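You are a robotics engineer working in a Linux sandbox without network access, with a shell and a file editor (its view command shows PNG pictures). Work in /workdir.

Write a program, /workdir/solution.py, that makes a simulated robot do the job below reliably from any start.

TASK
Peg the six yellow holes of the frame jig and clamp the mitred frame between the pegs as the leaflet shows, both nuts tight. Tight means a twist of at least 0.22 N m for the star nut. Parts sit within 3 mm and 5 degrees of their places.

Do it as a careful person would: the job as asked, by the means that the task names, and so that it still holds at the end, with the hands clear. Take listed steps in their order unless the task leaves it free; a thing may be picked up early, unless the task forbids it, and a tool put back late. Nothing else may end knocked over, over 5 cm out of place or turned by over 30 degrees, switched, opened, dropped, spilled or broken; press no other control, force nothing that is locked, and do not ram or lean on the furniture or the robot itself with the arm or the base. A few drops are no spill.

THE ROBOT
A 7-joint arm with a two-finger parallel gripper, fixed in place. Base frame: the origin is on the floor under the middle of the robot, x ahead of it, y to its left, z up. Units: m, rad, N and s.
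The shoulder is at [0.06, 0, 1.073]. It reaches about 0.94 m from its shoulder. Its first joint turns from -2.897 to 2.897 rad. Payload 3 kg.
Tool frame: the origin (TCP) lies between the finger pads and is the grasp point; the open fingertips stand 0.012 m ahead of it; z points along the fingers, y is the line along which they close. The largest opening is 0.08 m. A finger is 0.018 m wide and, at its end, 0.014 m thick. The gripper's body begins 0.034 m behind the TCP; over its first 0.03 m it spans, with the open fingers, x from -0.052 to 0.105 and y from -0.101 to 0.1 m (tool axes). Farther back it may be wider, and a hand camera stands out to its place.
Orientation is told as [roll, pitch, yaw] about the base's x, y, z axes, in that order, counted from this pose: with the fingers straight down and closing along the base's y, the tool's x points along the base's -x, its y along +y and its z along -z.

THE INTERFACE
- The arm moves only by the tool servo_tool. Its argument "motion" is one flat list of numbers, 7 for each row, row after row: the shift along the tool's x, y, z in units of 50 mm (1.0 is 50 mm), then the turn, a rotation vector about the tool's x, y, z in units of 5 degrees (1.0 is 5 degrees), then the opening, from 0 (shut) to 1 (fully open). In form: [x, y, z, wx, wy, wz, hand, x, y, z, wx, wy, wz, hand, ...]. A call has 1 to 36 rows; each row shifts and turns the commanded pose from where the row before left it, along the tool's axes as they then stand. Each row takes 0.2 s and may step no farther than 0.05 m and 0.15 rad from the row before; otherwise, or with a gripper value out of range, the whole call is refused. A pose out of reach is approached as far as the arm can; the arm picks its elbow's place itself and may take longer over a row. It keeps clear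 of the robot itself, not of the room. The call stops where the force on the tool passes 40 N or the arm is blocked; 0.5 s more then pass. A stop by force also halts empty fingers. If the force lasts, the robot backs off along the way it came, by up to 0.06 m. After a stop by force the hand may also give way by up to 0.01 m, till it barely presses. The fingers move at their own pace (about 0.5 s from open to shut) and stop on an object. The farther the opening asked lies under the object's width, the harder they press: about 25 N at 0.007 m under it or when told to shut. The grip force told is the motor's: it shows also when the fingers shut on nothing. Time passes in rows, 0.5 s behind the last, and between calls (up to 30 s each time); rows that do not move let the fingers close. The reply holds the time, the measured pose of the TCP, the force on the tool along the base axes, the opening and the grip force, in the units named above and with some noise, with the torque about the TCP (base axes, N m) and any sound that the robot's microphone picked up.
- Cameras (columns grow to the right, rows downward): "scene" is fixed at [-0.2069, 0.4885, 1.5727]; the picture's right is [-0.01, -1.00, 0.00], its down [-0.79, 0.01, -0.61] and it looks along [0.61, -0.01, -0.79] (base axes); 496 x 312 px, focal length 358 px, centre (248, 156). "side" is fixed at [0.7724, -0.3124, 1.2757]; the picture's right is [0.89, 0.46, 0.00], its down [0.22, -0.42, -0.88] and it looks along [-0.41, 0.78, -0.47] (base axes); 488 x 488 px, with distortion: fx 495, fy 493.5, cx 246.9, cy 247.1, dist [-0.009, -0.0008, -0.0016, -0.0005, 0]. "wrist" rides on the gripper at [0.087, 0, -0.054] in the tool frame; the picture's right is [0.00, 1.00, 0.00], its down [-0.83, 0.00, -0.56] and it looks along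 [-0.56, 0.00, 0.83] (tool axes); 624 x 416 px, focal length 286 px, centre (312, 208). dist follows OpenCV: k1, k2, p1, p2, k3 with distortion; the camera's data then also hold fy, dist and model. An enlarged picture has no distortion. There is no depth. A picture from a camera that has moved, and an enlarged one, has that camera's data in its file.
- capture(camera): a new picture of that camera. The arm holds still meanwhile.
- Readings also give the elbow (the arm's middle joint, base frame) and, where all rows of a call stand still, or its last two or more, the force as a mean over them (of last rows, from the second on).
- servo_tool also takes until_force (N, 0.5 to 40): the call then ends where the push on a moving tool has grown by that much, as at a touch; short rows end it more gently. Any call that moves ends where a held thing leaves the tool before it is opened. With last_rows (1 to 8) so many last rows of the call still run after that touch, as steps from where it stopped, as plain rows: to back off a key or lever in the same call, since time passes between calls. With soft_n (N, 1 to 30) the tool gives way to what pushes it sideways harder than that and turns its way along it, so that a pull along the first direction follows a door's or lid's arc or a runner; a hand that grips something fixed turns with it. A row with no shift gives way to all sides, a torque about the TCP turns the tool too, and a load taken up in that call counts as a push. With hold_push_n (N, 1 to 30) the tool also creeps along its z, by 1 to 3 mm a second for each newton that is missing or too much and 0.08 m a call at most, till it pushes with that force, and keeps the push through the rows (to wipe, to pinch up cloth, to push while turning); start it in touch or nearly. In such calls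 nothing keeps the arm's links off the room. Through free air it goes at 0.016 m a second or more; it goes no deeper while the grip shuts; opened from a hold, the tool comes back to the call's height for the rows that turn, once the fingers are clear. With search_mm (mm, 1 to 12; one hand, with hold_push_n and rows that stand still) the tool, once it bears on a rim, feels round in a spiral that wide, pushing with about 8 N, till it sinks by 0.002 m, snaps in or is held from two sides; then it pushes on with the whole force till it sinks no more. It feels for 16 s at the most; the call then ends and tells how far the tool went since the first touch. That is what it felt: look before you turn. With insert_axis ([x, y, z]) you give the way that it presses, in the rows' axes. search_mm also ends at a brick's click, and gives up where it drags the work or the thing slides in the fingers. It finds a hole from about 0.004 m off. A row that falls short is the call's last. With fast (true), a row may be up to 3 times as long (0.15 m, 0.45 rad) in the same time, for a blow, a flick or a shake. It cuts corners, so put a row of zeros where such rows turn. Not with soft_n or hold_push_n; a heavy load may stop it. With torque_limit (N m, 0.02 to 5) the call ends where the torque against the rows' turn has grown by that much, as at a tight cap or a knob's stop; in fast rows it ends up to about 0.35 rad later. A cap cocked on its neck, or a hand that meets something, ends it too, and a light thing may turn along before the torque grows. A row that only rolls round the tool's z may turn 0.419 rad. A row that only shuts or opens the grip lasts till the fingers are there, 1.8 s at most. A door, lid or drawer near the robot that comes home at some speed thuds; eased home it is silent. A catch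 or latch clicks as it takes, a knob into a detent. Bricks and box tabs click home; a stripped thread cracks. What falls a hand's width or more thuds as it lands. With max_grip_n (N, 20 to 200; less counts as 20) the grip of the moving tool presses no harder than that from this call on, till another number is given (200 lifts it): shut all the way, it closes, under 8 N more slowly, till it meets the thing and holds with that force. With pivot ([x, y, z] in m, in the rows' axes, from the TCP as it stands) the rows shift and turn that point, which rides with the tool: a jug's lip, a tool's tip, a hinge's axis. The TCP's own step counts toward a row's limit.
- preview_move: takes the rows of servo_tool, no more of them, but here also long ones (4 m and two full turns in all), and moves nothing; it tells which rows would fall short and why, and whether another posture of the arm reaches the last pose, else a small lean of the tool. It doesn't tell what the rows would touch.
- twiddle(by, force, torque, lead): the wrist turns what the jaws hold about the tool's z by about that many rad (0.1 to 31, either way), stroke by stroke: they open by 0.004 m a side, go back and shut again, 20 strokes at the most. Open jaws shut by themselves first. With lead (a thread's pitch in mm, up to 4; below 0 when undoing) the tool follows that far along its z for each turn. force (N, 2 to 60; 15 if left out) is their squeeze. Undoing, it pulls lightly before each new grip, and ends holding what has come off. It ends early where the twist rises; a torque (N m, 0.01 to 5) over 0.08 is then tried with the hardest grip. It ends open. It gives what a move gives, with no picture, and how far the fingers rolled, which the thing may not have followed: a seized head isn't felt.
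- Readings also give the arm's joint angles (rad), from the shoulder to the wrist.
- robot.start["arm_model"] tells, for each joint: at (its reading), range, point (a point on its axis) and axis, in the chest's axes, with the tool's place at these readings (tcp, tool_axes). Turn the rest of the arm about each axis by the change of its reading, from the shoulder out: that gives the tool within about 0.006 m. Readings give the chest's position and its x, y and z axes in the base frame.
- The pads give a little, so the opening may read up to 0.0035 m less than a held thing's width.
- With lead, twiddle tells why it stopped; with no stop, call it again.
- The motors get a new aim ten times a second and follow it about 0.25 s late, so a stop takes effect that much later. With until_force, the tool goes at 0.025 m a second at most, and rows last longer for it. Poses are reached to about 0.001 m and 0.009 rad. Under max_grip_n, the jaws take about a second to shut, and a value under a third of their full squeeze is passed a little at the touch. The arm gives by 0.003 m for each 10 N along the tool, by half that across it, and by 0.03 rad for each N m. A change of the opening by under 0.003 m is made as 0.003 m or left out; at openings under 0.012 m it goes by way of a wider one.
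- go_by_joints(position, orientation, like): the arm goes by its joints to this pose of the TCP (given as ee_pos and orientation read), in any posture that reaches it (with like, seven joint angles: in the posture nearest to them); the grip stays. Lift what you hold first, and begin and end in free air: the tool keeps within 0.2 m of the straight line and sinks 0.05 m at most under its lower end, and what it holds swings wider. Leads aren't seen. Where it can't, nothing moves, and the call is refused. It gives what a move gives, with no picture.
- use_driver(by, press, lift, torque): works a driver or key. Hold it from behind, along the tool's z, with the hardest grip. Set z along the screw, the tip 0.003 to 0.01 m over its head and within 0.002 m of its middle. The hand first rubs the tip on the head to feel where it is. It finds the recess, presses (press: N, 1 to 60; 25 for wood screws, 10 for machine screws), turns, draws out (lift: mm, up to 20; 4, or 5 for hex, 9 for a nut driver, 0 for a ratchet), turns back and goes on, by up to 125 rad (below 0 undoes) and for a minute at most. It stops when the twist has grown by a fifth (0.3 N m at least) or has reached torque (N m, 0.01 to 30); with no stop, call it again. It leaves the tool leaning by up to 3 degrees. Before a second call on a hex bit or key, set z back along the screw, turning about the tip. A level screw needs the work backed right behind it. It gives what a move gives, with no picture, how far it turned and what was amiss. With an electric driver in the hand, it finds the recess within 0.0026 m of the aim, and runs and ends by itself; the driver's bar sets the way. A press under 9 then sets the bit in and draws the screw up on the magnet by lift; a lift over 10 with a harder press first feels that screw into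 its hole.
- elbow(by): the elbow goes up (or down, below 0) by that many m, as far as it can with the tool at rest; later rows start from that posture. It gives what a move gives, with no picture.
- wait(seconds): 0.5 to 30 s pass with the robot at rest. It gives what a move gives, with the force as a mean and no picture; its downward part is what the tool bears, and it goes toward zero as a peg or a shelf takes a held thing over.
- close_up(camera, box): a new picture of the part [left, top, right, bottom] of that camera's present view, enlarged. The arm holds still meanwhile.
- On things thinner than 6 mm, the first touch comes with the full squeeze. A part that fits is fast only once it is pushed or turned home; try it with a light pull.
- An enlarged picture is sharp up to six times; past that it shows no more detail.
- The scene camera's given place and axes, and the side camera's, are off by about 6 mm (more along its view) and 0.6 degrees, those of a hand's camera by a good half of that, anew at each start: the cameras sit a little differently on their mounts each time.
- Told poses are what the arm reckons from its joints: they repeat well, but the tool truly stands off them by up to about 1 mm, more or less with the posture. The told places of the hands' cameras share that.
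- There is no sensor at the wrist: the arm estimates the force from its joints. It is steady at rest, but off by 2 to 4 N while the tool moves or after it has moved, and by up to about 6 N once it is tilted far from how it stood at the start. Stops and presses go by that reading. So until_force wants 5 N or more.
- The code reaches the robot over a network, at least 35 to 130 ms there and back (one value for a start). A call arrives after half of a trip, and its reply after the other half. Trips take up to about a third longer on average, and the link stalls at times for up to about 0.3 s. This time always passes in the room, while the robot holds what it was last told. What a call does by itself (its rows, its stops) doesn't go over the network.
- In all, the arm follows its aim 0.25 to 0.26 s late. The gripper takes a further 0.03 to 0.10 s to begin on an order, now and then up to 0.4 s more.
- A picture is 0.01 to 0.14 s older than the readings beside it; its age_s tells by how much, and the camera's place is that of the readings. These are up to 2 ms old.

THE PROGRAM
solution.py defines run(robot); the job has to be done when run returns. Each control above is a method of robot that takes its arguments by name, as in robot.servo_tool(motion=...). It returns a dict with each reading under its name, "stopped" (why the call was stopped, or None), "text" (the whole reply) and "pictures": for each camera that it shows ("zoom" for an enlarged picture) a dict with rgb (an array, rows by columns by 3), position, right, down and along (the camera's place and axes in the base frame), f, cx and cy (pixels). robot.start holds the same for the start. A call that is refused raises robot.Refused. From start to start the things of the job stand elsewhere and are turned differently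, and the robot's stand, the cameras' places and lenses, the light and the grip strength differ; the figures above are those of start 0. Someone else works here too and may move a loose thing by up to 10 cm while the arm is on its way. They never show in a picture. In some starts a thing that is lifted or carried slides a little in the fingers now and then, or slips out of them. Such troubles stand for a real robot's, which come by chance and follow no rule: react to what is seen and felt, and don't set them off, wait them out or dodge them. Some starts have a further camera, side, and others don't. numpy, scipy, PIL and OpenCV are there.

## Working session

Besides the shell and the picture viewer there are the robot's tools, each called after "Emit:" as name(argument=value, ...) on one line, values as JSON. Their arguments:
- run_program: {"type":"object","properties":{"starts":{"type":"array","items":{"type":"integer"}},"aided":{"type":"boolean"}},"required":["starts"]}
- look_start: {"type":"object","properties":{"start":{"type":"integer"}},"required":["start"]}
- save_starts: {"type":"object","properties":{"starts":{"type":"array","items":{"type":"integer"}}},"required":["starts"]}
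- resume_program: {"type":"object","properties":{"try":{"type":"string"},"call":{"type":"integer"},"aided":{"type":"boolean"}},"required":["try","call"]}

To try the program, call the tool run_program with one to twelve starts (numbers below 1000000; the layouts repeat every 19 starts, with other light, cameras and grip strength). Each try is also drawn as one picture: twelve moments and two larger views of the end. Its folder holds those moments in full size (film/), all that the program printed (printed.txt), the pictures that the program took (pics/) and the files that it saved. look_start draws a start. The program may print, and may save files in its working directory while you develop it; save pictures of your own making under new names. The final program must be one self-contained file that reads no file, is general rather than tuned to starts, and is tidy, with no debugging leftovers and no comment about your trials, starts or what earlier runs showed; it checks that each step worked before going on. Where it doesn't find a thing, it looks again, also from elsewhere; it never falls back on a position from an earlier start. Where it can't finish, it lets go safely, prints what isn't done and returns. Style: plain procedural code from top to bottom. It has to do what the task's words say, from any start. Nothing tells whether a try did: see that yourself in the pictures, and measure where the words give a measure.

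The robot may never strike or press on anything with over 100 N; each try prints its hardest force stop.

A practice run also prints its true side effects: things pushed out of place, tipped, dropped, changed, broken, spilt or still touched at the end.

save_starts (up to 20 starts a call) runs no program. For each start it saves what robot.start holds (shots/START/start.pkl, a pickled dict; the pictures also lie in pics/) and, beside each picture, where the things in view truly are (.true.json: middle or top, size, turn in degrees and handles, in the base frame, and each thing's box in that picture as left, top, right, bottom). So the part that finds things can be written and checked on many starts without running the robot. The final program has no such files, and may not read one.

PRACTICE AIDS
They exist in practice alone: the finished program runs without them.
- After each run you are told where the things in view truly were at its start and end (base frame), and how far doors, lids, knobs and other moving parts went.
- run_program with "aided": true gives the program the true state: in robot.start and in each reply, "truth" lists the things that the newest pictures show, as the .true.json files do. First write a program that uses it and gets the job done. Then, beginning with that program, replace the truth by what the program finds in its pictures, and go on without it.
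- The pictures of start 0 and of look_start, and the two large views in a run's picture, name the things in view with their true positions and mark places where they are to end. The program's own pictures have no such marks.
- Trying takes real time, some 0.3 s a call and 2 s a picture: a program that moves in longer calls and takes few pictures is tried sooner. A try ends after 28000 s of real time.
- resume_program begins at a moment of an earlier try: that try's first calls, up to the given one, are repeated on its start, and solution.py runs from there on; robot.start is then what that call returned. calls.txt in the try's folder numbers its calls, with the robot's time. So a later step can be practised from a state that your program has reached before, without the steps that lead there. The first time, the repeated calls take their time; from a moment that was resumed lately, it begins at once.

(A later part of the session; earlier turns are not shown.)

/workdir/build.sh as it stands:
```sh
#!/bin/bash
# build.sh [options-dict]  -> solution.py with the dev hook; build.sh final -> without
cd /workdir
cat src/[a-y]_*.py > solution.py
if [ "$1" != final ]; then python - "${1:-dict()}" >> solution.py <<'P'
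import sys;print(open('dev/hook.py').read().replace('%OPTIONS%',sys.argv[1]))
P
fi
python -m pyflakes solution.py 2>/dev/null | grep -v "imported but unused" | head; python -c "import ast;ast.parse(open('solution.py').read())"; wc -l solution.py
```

```bash
cd /workdir; cat src/j_act.py; cat dev/hook.py
```

```text
# ---------------------------------------------------------------- handling a part

def feel_down(*goals):
    """Move slowly through the poses, the last bit slower still, and stop at a touch. Tells whether there was none."""
    before, last = [arm["aim"], *goals][-2:]
    way = np.linalg.norm((last - before)[:3])
    creep = [last + (before - last) * left / way for left in (0.006, 0.004, 0.002) if left < way]
    arrived = move(*goals[:-1], *creep, last, step=0.005, until_force=TOUCH, pressing=True)
    check_hold()
    return arrived


def press_down(rows, **options):
    """Bear straight down for a while, so that a part that has caught or is aslant in the fingers settles."""
    down = tool_frame(arm["pose"])[:3, :3].T @ [0, 0, -1]
    move(rest=rows, insert_axis=down.tolist(), pressing=True, **options)
    arm["aim"] = arm["pose"].copy()
    check_hold()


def came_down(pose, slack):
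    """Tells whether the tool has come to within this slack of a pose's height, if need be by pressing."""
    if arm["pose"][2] > pose[2] + slack:
        press_down(8, hold_push_n=SETTLE)
    return arm["pose"][2] < pose[2] + slack


def rise():
    go(raised(arm["aim"], HOVER), step=0.025)


def approach(part, offset, opening):
    """Come over a loose part and look at it closely. Gives the pose of the tool at this offset from it."""
    travel(raised(tool_pose(part["frame"] @ offset), HOVER), opening)
    if not confirm(part, [capture()], 0.004):
        if not confirm(part, views_round(part["frame"][:3, 3], 0.25, 3), 0.004):
            give_up_on(part)
            raise Trouble(f"the {part['kind']} is not where it was")
        travel(raised(tool_pose(part["frame"] @ offset), HOVER), opening)
    pose = tool_pose(part["frame"] @ offset, arm["aim"][5])
    go(raised(pose, HOVER - 0.01))
    return pose


def pick(part, grip, opening):
    kind = part["kind"]
    pose = approach(part, grip, opening)
    if not feel_down(pose):
        world["knocks"].append(pose)
        rise()
        raise Trouble(f"the fingers came down on something at the {kind}")
    if part["astray"]:
        move(hand=0, rest=5, soft_n=TOUCH, pressing=True)
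        arm["aim"] = arm["pose"].copy()
    set_fingers(0)
    if abs(arm["opening"] - grip_width(kind, grip)) > 0.004:
        world["knocks"].append(pose)
        give_up_on(part)
        set_fingers(opening)
        rise()
        raise Trouble(f"the fingers did not close on the {kind}")
    off = inverse(part["frame"] @ grip) @ tool_frame(arm["pose"])
    part.update(grip=grip @ nudge([off[0, 3], 0, off[2, 3], 0, off[0, 2], 0]), home=part["frame"], frame=None, seat=None)
    arm["held"] = part
    rise()


def let_go(part, matrix, seat=None):
    part.update(frame=matrix, seat=seat, astray=False)
    arm["held"] = None
    set_fingers(max(arm["opening"], grip_width(part["kind"], part["grip"]) + RELEASE_PLAY))
    rise()


def carrying_pose(part, matrix, step=(0, 0, 0, 0, 0, 0)):
    """The pose that brings the held part to a frame, or to this step from it."""
    return tool_pose(matrix @ nudge(step) @ part["grip"], arm["aim"][5])


def put_down(part, matrix):
    travel(raised(tool_pose(matrix @ part["grip"]), HOVER))
    look_at_hold(part)
    pose = carrying_pose(part, matrix)
    go(raised(pose, HOVER - 0.01))
    feel_down(raised(pose, -0.001))
    if not came_down(pose, 0.007):
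        world["knocks"].append(pose)
        rise()
        raise Trouble(f"something is in the way where the {part['kind']} was to be put down")
    let_go(part, matrix)


def spot_for(part, grip, rotation, maps, near):
    """A place on the bench where a part that is held and turned so can be put down and then be handled well, or None."""
    kind, best = part["kind"], (6, None)
    spots = (matrix for matrix in resting_spots(kind, resting_frame(kind, rotation), maps, near)
             if pose_cost(matrix @ grip, grip_width(kind, grip) + RELEASE_PLAY, maps) < 1.2)
    for matrix in itertools.islice(spots, 40):
        best = min(best, (best_grip(dict(kind=kind, frame=matrix), maps, True)[0], matrix), key=lambda option: option[0])
        if best[0] < 1.3:
            break
    return best[1]


def drag(part, tools):
    """Press the fingertips on a part and slide it by moving them through these frames."""
    pose = approach(part, inverse(part["frame"]) @ tools[0], DRAG_OPENING)
    forget(part)
    if feel_down(raised(pose, 0.003)):
        move(rest=8, hold_push_n=PRESS, pressing=True)
        if arm["pose"][2] > pose[2] - 0.004:
            way = [arm["aim"] + np.r_[(tool - tools[0])[:3, 3], 0, 0, 0] for tool in tools[1:]]
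            move(*way, step=0.005, until_force=2 * TOUCH, pressing=True)
    arm["aim"] = arm["pose"].copy()
    rise()
    look_again(arm["pose"])


def roll_over(part, grip, opening):
    """Lay a long part flat. The hand can roll that far only beyond the bench's edge. Tells whether there was room."""
    frames = rolling_frames(part, grip, height_maps(part))
    if frames is None:
        return False
    pick(part, grip, opening)
    travel(raised(tool_pose(frames[0] @ part["grip"]), HOVER))
    poses = [carrying_pose(part, matrix) for matrix in frames[:-1]]
    go(*[raised(pose, 0.018) for pose in poses], step=0.02)
    feel_down(raised(poses[-1], -0.001))
    set_fingers(grip_width(part["kind"], grip) + 0.02)
    part.update(frame=frames[-1], astray=False)
    arm["held"] = None
    back = tool_pose(tool_frame(arm["aim"]) @ frame([0, 0, -0.035]), arm["aim"][5])
    go(back, back, raised(back, 0.13), raised(poses[0], 0.13), step=0.025)
    look_again(part["frame"][:3, 3])
    return True


def stand_up(part, grip, opening):
    """Turn a fallen round part towards upright, as far as the hand can swing over the bench. Tells whether there was room."""
    tilt = math.acos(np.clip(part["frame"][2, 2], -1, 1))
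    pitch = max(LOWEST_PITCH, tool_pose(part["frame"] @ grip)[4] - tilt)
    rotation = (tool_frame([0, 0, 0, 0, pitch, 0]) @ inverse(grip))[:3, :3]
    spot = spot_for(part, grip, rotation, height_maps(part), part["frame"][:3, 3])
    if spot is not None:
        pick(part, grip, opening)
        put_down(part, spot)
        forget(part)
        look_again(spot[:3, 3])
    return spot is not None


def bring_out(part):
    """Move a part that cannot be handled well to where it can. Tells whether there was a way."""
    maps = height_maps(part)
    cost, grip, opening = best_grip(part, maps, False)
    slides = part["kind"] not in ROUND and part["frame"][2, 3] < world["jig"][2, 3] - PLATE_HEIGHT + 0.014
    tools = best_drag(part, maps) if cost > 3 and slides else None
    if tools:
        drag(part, tools)
        return True
    spot = None if grip is None else spot_for(part, grip, lie_of(part), maps, part["frame"][:3, 3])
    if spot is not None:
        pick(part, grip, opening)
        put_down(part, spot)
    return spot is not None


# ---------------------------------------------------------------- seating a part

def lower_long_tube(part, target):
    """Come down a little inside the two pegs, then push the tube against them. Tells whether it came down."""
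    inside = carrying_pose(part, target, [0, 0.001, 0, 0, 0, 0])
    go(raised(inside, HOVER - 0.01))
    feel_down(inside)
    if not came_down(inside, 0.0055):
        return False
    beside = at_height(carrying_pose(part, target, [0, -0.0012, 0, 0, 0, 0]), arm["aim"][2] + 0.0005)
    move(beside, step=0.0008, until_force=TOUCH, pressing=True)
    return True


def lower_short_tube(part, target):
    """Dip each end in turn and push its mitre home, then let the other end follow. Tells whether the tube came down."""
    def dipped(end, along, height, tilt=0.14):
        return carrying_pose(part, target, [along * end, -0.0004, height, 0, tilt * end, 0])

    near = math.copysign(1, part["grip"][0, 3])
    ends = [end for end in (-near, near) if spare_reach(dipped(end, 0, 0.04)) > 0.004] or [near]
    go(dipped(ends[0], -0.005, 0.043))
    for end in ends:
        if end != ends[0]:
            go(dipped(-end, 0, 0.02), dipped(-end, 0, 0.032), dipped(end, -0.005, 0.032), step=0.01)
        feel_down(dipped(end, -0.005, 0.02))
        if arm["pose"][2] > dipped(end, 0, 0.024)[2]:
            return False
        move(dipped(end, 0.0023, 0.02), step=0.0012, rest=1, pressing=True)
    bottom = dipped(end, 0.0003, -0.0005, 0)
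    feel_down(dipped(end, 0.0015, 0.013, 0.01), dipped(end, 0.0005, 0.012, 0), bottom)
    return came_down(bottom, 0.006)


def lower_onto(part, target):
    """Bring a peg down into its hole, or a bridge or a nut over its stud, feeling for it if need be."""
    pose = raised(carrying_pose(part, target), THREAD_RUN * (part["kind"] == "nut"))
    go(at_height(pose, carrying_pose(part, target)[2] + HOVER - 0.015))
    feel_down(raised(pose, -0.001))
    if arm["pose"][2] > pose[2] + 0.003:
        press_down(3, hold_push_n=TOUCH, search_mm=4)
    return came_down(pose, 0.004)


def twiddle(**options):
    """Turn a nut till the wrist has a reason to stop. Gives that reason and how far the fingers rolled."""
    rolled = 0
    for _ in range(6):
        reply = note(arm["robot"].twiddle(**options))
        rolled += abs(reply["fingers rolled"])
        if reply["stopped"]:
            break
    arm.update(aim=arm["pose"].copy(), hand=arm["opening"])
    return reply["stopped"] or "", rolled


def tighten(part):
    """Run the held nut down its stud till the wrist feels it tight. One that jams early or never grips is taken off again."""
    reason, rolled = twiddle(by=31, lead=THREAD_PITCH_MM, torque=NUT_TWIST)
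    part["tight"] = "torque" in reason and rolled > LEAST_ROLL
    if not part["tight"]:
        twiddle(by=-31, lead=-THREAD_PITCH_MM, torque=2 * NUT_TWIST)
        if arm["opening"] < SHAPES["nut"]["length"] + 0.002:
            arm["hand"] = 0
            rise()
            raise Trouble("the nut did not take the thread")


def seat(part):
    """Carry the held part to its seat, put it in, and look that it is there."""
    kind, maps = part["kind"], height_maps()
    lower = {"long tube": lower_long_tube, "short tube": lower_short_tube}.get(kind, lower_onto)
    _, number, place = best_seat(kind, part["grip"], maps)
    for _ in range(3):
        if pose_cost(world["jig"] @ place @ part["grip"], SHAPES[kind]["width"] + RELEASE_PLAY, maps) == math.inf:
            break
        travel(raised(tool_pose(world["jig"] @ place @ part["grip"]), HOVER))
        before = part["grip"]
        target = look_at_hold(part) @ place
        if displacement(kind, inverse(before), inverse(part["grip"])) < 0.004:
            if lower(part, target):
                if kind == "nut":
                    tighten(part)
                let_go(part, target, number)
                if kind != "nut":
                    check_seat(part, views_round(target[:3, 3], 0.2, 1) if kind == "long tube" else [capture()])
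                return
            rise()
            if kind.endswith("tube"):
                break
    raise Trouble(f"the {kind} would not go into its place")


def seen_in_seat(part, views):
    """The frame of a part in or by its seat as the views show its upper half, or None.

    A tube whose mitres are both joined shows no ends and cannot slide.
    """
    def upper(_, points):
        return points[:, 2] > part["frame"][2, 3]

    kind, solids, fits = part["kind"], higher(known_solids(part)[2:], part["frame"]), []
    slides = kind == "long tube" and len(seated("short tube")) < 2
    spread = [1e-6 if "tube" in kind and not slides else 0.005, 0.005, 0.0002, 1e-6, 1e-6, 1e-6 if kind == "peg" else 0.3]
    for along in (0, -0.005, 0.005, -0.01, 0.01) if slides else (0,):
        guess = part["frame"] @ frame([along, 0, 0])
        matrix, support, _ = fit_part(views, kind, guess, guess, spread, (6, 3, 2), solids, in_sight=upper)
        if slides:
            support = (support + fit_part(views, kind, matrix, matrix, [1e-6] * 6, (2,), solids, 0, upper)[1]) / 2
        fits.append((support - 10 * abs(along), matrix))
    support, matrix = max(fits, key=lambda fit: fit[0])
    return matrix if support > FAINT else None


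def sits_right(part, views):
    """Tells whether the views show the part in its seat."""
    matrix = seen_in_seat(part, views) if views else None
    if matrix is None:
        return False
    off = inverse(jig_in(views[0], []) @ seat_frames(part["kind"])[part["seat"]]) @ matrix
    return np.linalg.norm(off[:2, 3]) < 0.0026 and (part["kind"] in ROUND or abs(wrap(heading(off), math.pi)) < 0.06)


def check_seat(part, views):
    """Where the views do not show a part in its seat, look from more sides; if it is not there, it counts as loose again."""
    if sits_right(part, views):
        return
    views = views_round(part["frame"][:3, 3], 0.22, 3)
    if not sits_right(part, views):
        part.update(frame=seen_in_seat(part, views), seat=None, astray=True)
        if part["frame"] is None:
            forget(part)
        for other in seated("short tube") if part["kind"] == "long tube" else []:
            other.update(seat=None, astray=True)
        raise Trouble(f"the {part['kind']} is not in its place")


def check_frame():
    """Look that the tubes and bridges on which nothing lies yet are still in their seats."""
    clamped = [nut["seat"] for nut in seated("nut")]
    free = [bridge for bridge in seated("bridge") if bridge["seat"] not in clamped]
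    if not seated("bridge"):
        free = seated("long tube") + seated("short tube")
    views = views_round(world["jig"][:3, 3], 0.25, 3) if free else []
    for part in free:
        check_seat(part, views)


# ---------------------------------------------------------------- the job

def fit_next(kind):
    """Seat the handiest loose part of this kind, or set it upright, or bring an awkward one out."""
    loose = [part for part in world["parts"] if part["kind"] == kind and part["seat"] is None]
    loose = [part for part in loose if part["astray"]] or loose
    if not loose:
        raise Trouble(f"a {kind} is missing")
    (cost, *plan), part = min(((best_grip(part, height_maps(part), True), part) for part in loose), key=lambda entry: entry[0][0])
    if cost > 4 and any(map(bring_out, loose)):
        return
    if cost == math.inf:
        give_up_on(part)
        raise Trouble(f"there is no way to grip a {kind}")
    if seats_at_once(part):
        pick(part, *plan)
        seat(part)
    elif not (stand_up if kind in ROUND else roll_over)(part, *plan):
        raise Trouble(f"there is no room to set a {kind} upright")


def empty_hand():
    part = arm["held"]
    if part:
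        spot = spot_for(part, part["grip"], lie_of(dict(part, frame=part["home"])), height_maps(), arm["pose"])
        put_down(part, part["home"] if spot is None else spot)


def next_step():
    """Take a long part that has gone astray off the work, or check the work, or go on with the first kind that is not done."""
    kind = next(filter(free_seats, SHAPES))
    strays = [part for part in world["parts"] if part["astray"] and part["kind"] not in ROUND]
    if strays:
        strays.sort(key=lambda part: -part["frame"][2, 3] - 0.004 * (part["kind"] == "short tube"))
        if not any(map(bring_out, strays)):
            give_up_on(strays[0])
            raise Trouble(f"there is no way to take up a {strays[0]['kind']} that has gone astray")
    elif world["checked"] != kind:
        check_frame()
        world["checked"] = kind
    else:
        fit_next(kind)


def recover():
    """After a trouble: get clear, put down what is held, and see how things lie now."""
    place = arm["pose"].copy()
    if place[2] < world["jig"][2, 3] + 0.07:
        rise()
    empty_hand()
    look_again(place)
    world["checked"] = None


def assemble():
    """Take step after step till all parts are seated, or till too many steps have brought no headway."""
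    fewest, idle, troubled = math.inf, 0, False
    while idle <= PATIENCE and any(map(free_seats, SHAPES)):
        try:
            if troubled:
                recover()
            troubled = False
            next_step()
        except (Trouble, arm["robot"].Refused) as trouble:
            print(f"Trying again: {trouble}.")
            troubled = True
        left = sum(len(free_seats(kind)) for kind in SHAPES)
        fewest, idle = min(fewest, left), 0 if left < fewest else idle + 1


def shortcomings():
    """What is not as the job asks, by a last look from three sides and by what the wrist felt at the nuts."""
    views, faults = views_round(world["jig"][:3, 3], 0.25, 3), []
    for kind in SHAPES:
        count = sum(sits_right(part, views) for part in seated(kind))
        if count < SHAPES[kind]["count"]:
            faults.append(f"{count} of {SHAPES[kind]['count']} {kind}s are seen in place")
    return faults + ["a nut is not tight" for nut in seated("nut") if not nut["tight"]]


def run(robot):
    meet_robot(robot)
    try:
        survey()
        assemble()
        empty_hand()
        faults = shortcomings()
    except (Trouble, robot.Refused) as trouble:
        faults = [str(trouble)]
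    if arm["held"]:
        home = tool_pose(arm["held"]["home"] @ arm["held"]["grip"])
        move(at_height(arm["aim"], home[2] + 0.12), raised(home, 0.12))
        move(at_height(arm["aim"], home[2] - 0.002), step=0.005, until_force=TOUCH)
        set_fingers(arm["opening"] + RELEASE_PLAY)
    move(at_height(arm["aim"], max(arm["aim"][2], robot.start["ee_pos"][2] - 0.08)))
    print(f"Not done: {'; '.join(faults)}." if faults else "The frame is clamped in the jig and both nuts are tight.")


# ================= development hook (not part of the final program)
import pickle, time, sys, copy, traceback, os
DEV = dict(n=0, pic=0, t0=time.time())
DEV.update(%OPTIONS%)
np.set_printoptions(suppress=True, linewidth=250)
def _log(*a):
    with open('log.txt', 'a') as f: print(f"[{DEV['n']} t{arm.get('reply', {}).get('t', 0):.0f}]", *a, file=f)
def _dump(name, obj):
    with open(name, 'ab') as f: pickle.dump(obj, f)
def _v6(m): return '(' + ' '.join(f'{x + 0:g}' for x in np.r_[m[:3, 3] * 1000, np.degrees(Rotation.from_matrix(m[:3, :3]).as_rotvec())].round(1)) + ')'
class _Robot:
    def __init__(s, robot): s.robot, s.start, s.Refused = robot, robot.start, robot.Refused
    def __getattr__(s, name):
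        def call(**kw):
            r = getattr(s.robot, name)(**kw); DEV['n'] += 1
            if r.get('truth') is not None and name == 'capture': DEV['truth'] = r['truth']
            if name != 'capture':
                extra = {k: v for k, v in r.items() if k not in ('t', 'ee_pos', 'orientation', 'contact_force', 'ft_torque', 'opening', 'grip_force', 'joint angles', 'elbow', 'chest position', 'chest axes', 'text', 'pictures', 'truth', 'mean force') and not k.startswith(('joints allow', 'stopped in', 'stops so far')) and v is not None}
                odd = [l for l in r['text'].split('\n') if l.split(':')[0] not in r and not l.startswith('stopped')]
                _log('   ', name[:5], len(kw.get('motion', [])) // 7, {k: v for k, v in kw.items() if k not in ('motion', 'insert_axis')} or '', r['ee_pos'], r['orientation'], 'F', r['contact_force'], 'T', r['ft_torque'], 'o', r['opening'], 'J', np.round(r['joint angles'], 2)[[0, 1, 2, 4]].tolist(), extra or '', odd or '')
            return r
        return call
def _state():
    return dict(arm={k: v for k, v in arm.items() if k not in ('robot', 'reply')}, world=dict(world))
_capture = capture
def capture(camera='wrist'):
    v = _capture(camera); DEV['pic'] += 1
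    s = _state(); s['world'] = {k: x for k, x in s['world'].items() if k not in ('bench', 'clutter', 'leaflets')}
    _dump('views.pkl', dict(n=DEV['n'], tag=[f.name for f in traceback.extract_stack()[-6:-1]], view=dict(v, rgb=cv2.imencode('.png', v['rgb'])[1]), truth=DEV.get('truth'), **s))
    return v
def _wrap(name, before=None, after=None):
    f = globals()[name]
    def g(*a, **k):
        c = before(*a, **k) if before else None
        t = time.process_time(); r = f(*a, **k)
        if after: after(r, c, time.process_time() - t, *a, **k)
        return r
    globals()[name] = g
def _rel(m): return _v6(inverse(world['jig']) @ m)
def _g(G): return _v6(G @ frame([0, 0, 0], FINGERS_DOWN))
def _snap(kind):
    _dump('states.pkl', dict(n=DEV['n'], **_state())); _log('NEXT', kind, f"real {time.time() - DEV['t0']:.0f}")
    if DEV.get('do'): exec(DEV.pop('do'), globals())
    if kind == DEV.get('stop'): raise SystemExit
    if DEV.get('each'): exec(DEV['each'], dict(globals(), G=globals(), kind=kind))
_wrap('next_step', lambda: _snap(next(filter(free_seats, SHAPES))))
_wrap('fallen_sighting', None, lambda r, c, t, v, k, p: _log('FALLEN', k, len(v), round(r[0], 2), _rel(r[1]), round(r[1][2, 2], 2), _true(k, r[1]), f'{t:.0f}s'))
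_wrap('judge_fallen', None, lambda r, c, t, *a: DEV.update(merit=round(r[0], 2)))
_wrap('twiddle', None, lambda r, c, t, **k: _log('TWIDDLE', r, arm['opening']))
_wrap('shortcomings', None, lambda r, c, t: _log('FAULTS', r))
_wrap('pick', lambda p, g, o: _log('PICK', p['kind'], _rel(p['frame']), 'grip', _g(g), o))
_wrap('put_down', lambda p, m: _log('PUT', p['kind'], _rel(m)))
_wrap('drag', lambda p, t: _log('STROKE', p['kind'], _rel(p['frame']), _rel(t[0]), _rel(t[-1])))
_wrap('look_again', lambda p: _log('LOOK AGAIN'))
_wrap('review', None, lambda r, c, t, *a: _log('REVIEW missing', [k for k in SHAPES if missing(k)], f'{t:.1f}s'))
_wrap('find_parts', lambda *a: list(world['parts']), lambda r, c, t, *a: len(c) and [_log('FOUND', p['kind'], _rel(p['frame']), round(p['frame'][2, 2], 2), _true(p['kind'], p['frame'])) for p in world['parts'] if not any(p is q for q in c)])
_wrap('judge', None, lambda r, c, t, *a: DEV.update(merit=round(r[0], 2)))
_wrap('survey', None, lambda r, c, t: _log('SURVEY', _v6(world['jig']), 'mount', _v6(arm['mount']), 'missing', [k for k in SHAPES if missing(k)], f'{t:.1f}s'))
_wrap('fit_part', None, lambda r, c, t, *a, **k: DEV.setdefault('fits', []).append(round(r[1], 2)))
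_wrap('likeness', None, lambda r, c, t, *a: DEV.update(like=np.round(r, 2)))
_wrap('confirm', lambda p, v, *a: p['frame'], lambda r, c, t, p, v, *a: (len(v) == 1 or a) and _log('CONFIRM', p['kind'], len(v), r, _v6(inverse(c) @ p['frame']), DEV['merit'], DEV['like']))
_NAME = {'peg': 'locating peg', 'long tube': 'long mitred tube', 'short tube': 'short mitred tube', 'bridge': 'clamp bridge', 'nut': 'star nut'}
def _true(kind, m, axes=np.eye(4)):
    ts = [t for t in DEV.get('truth') or [] if t['name'] == _NAME[kind]]
    if not ts: return ''
    t = min(ts, key=lambda t: np.linalg.norm(t['centre'] - m[:3, 3]))
    return f"true {(axes[:3, :3].T @ (t['centre'] - m[:3, 3]) * 1000).round(1)} tilt {t['tilt']}"
def _hold0(p): DEV['fits'] = []; return p['grip']
_wrap('look_at_hold', _hold0, lambda r, c, t, p: _log('HOLD', p['kind'], _v6(c @ inverse(p['grip'])), 'fits', len(DEV['fits']), DEV['fits'][0], max(DEV['fits']), 'jig', _rel(r), 'part', _v6(inverse(r) @ tool_frame(arm['pose']) @ inverse(p['grip'])), _true(p['kind'], tool_frame(arm['pose']) @ inverse(p['grip']), tool_frame(arm['pose']) @ inverse(p['grip']))))
_wrap('fit_resting', None, lambda r, c, t, *a, **k: DEV.update(rest=r))
_wrap('seen_in_seat', None, lambda r, c, t, *a: DEV.update(seen=r))
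_wrap('sits_right', None, lambda r, c, t, p, v: _log('CHECK', p['kind'], p['seat'], r, DEV.get('seen') is not None and _v6(inverse(p['frame']) @ DEV['seen']), DEV['fits'][-2:], _true(p['kind'], p['frame'])))
_init = Trouble.__init__
def _trouble(s, *a): _init(s, *a); _log('TROUBLE', *a)
Trouble.__init__ = _trouble
PATIENCE = DEV.get('patience', PATIENCE)
_run = run
def run(robot):
    robot = _Robot(robot)
    if DEV.get('resume'):
        folder, n = DEV['resume']
        with open(f'/workdir/runs/{folder}/states.pkl', 'rb') as f:
            while (s := pickle.load(f))['n'] != n: pass
        def resumed(robot):
            arm.update(s['arm'], robot=robot); world.update(knocks=[], doubts=[], checked=None); world.update(s['world']); [p.setdefault('astray', False) for p in world['parts']]; note(robot.start); DEV['n'] = n
        globals().update(meet_robot=resumed, survey=lambda: None)
    try: _run(robot)
    except SystemExit: pass
    except Exception: _log(traceback.format_exc()); print(traceback.format_exc()[-600:])
    _dump('states.pkl', dict(n=DEV['n'], **_state())); _log('END', f"real {time.time() - DEV['t0']:.0f}")
_wrap('rolling_frames', None, lambda r, c, t, *a: _log('ROLL', r and (_rel(r[0]), _rel(r[-2])), f'{t:.1f}s'))
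```

```bash
cd /workdir; ./build.sh "dict()"
```

```text
2036 solution.py
```

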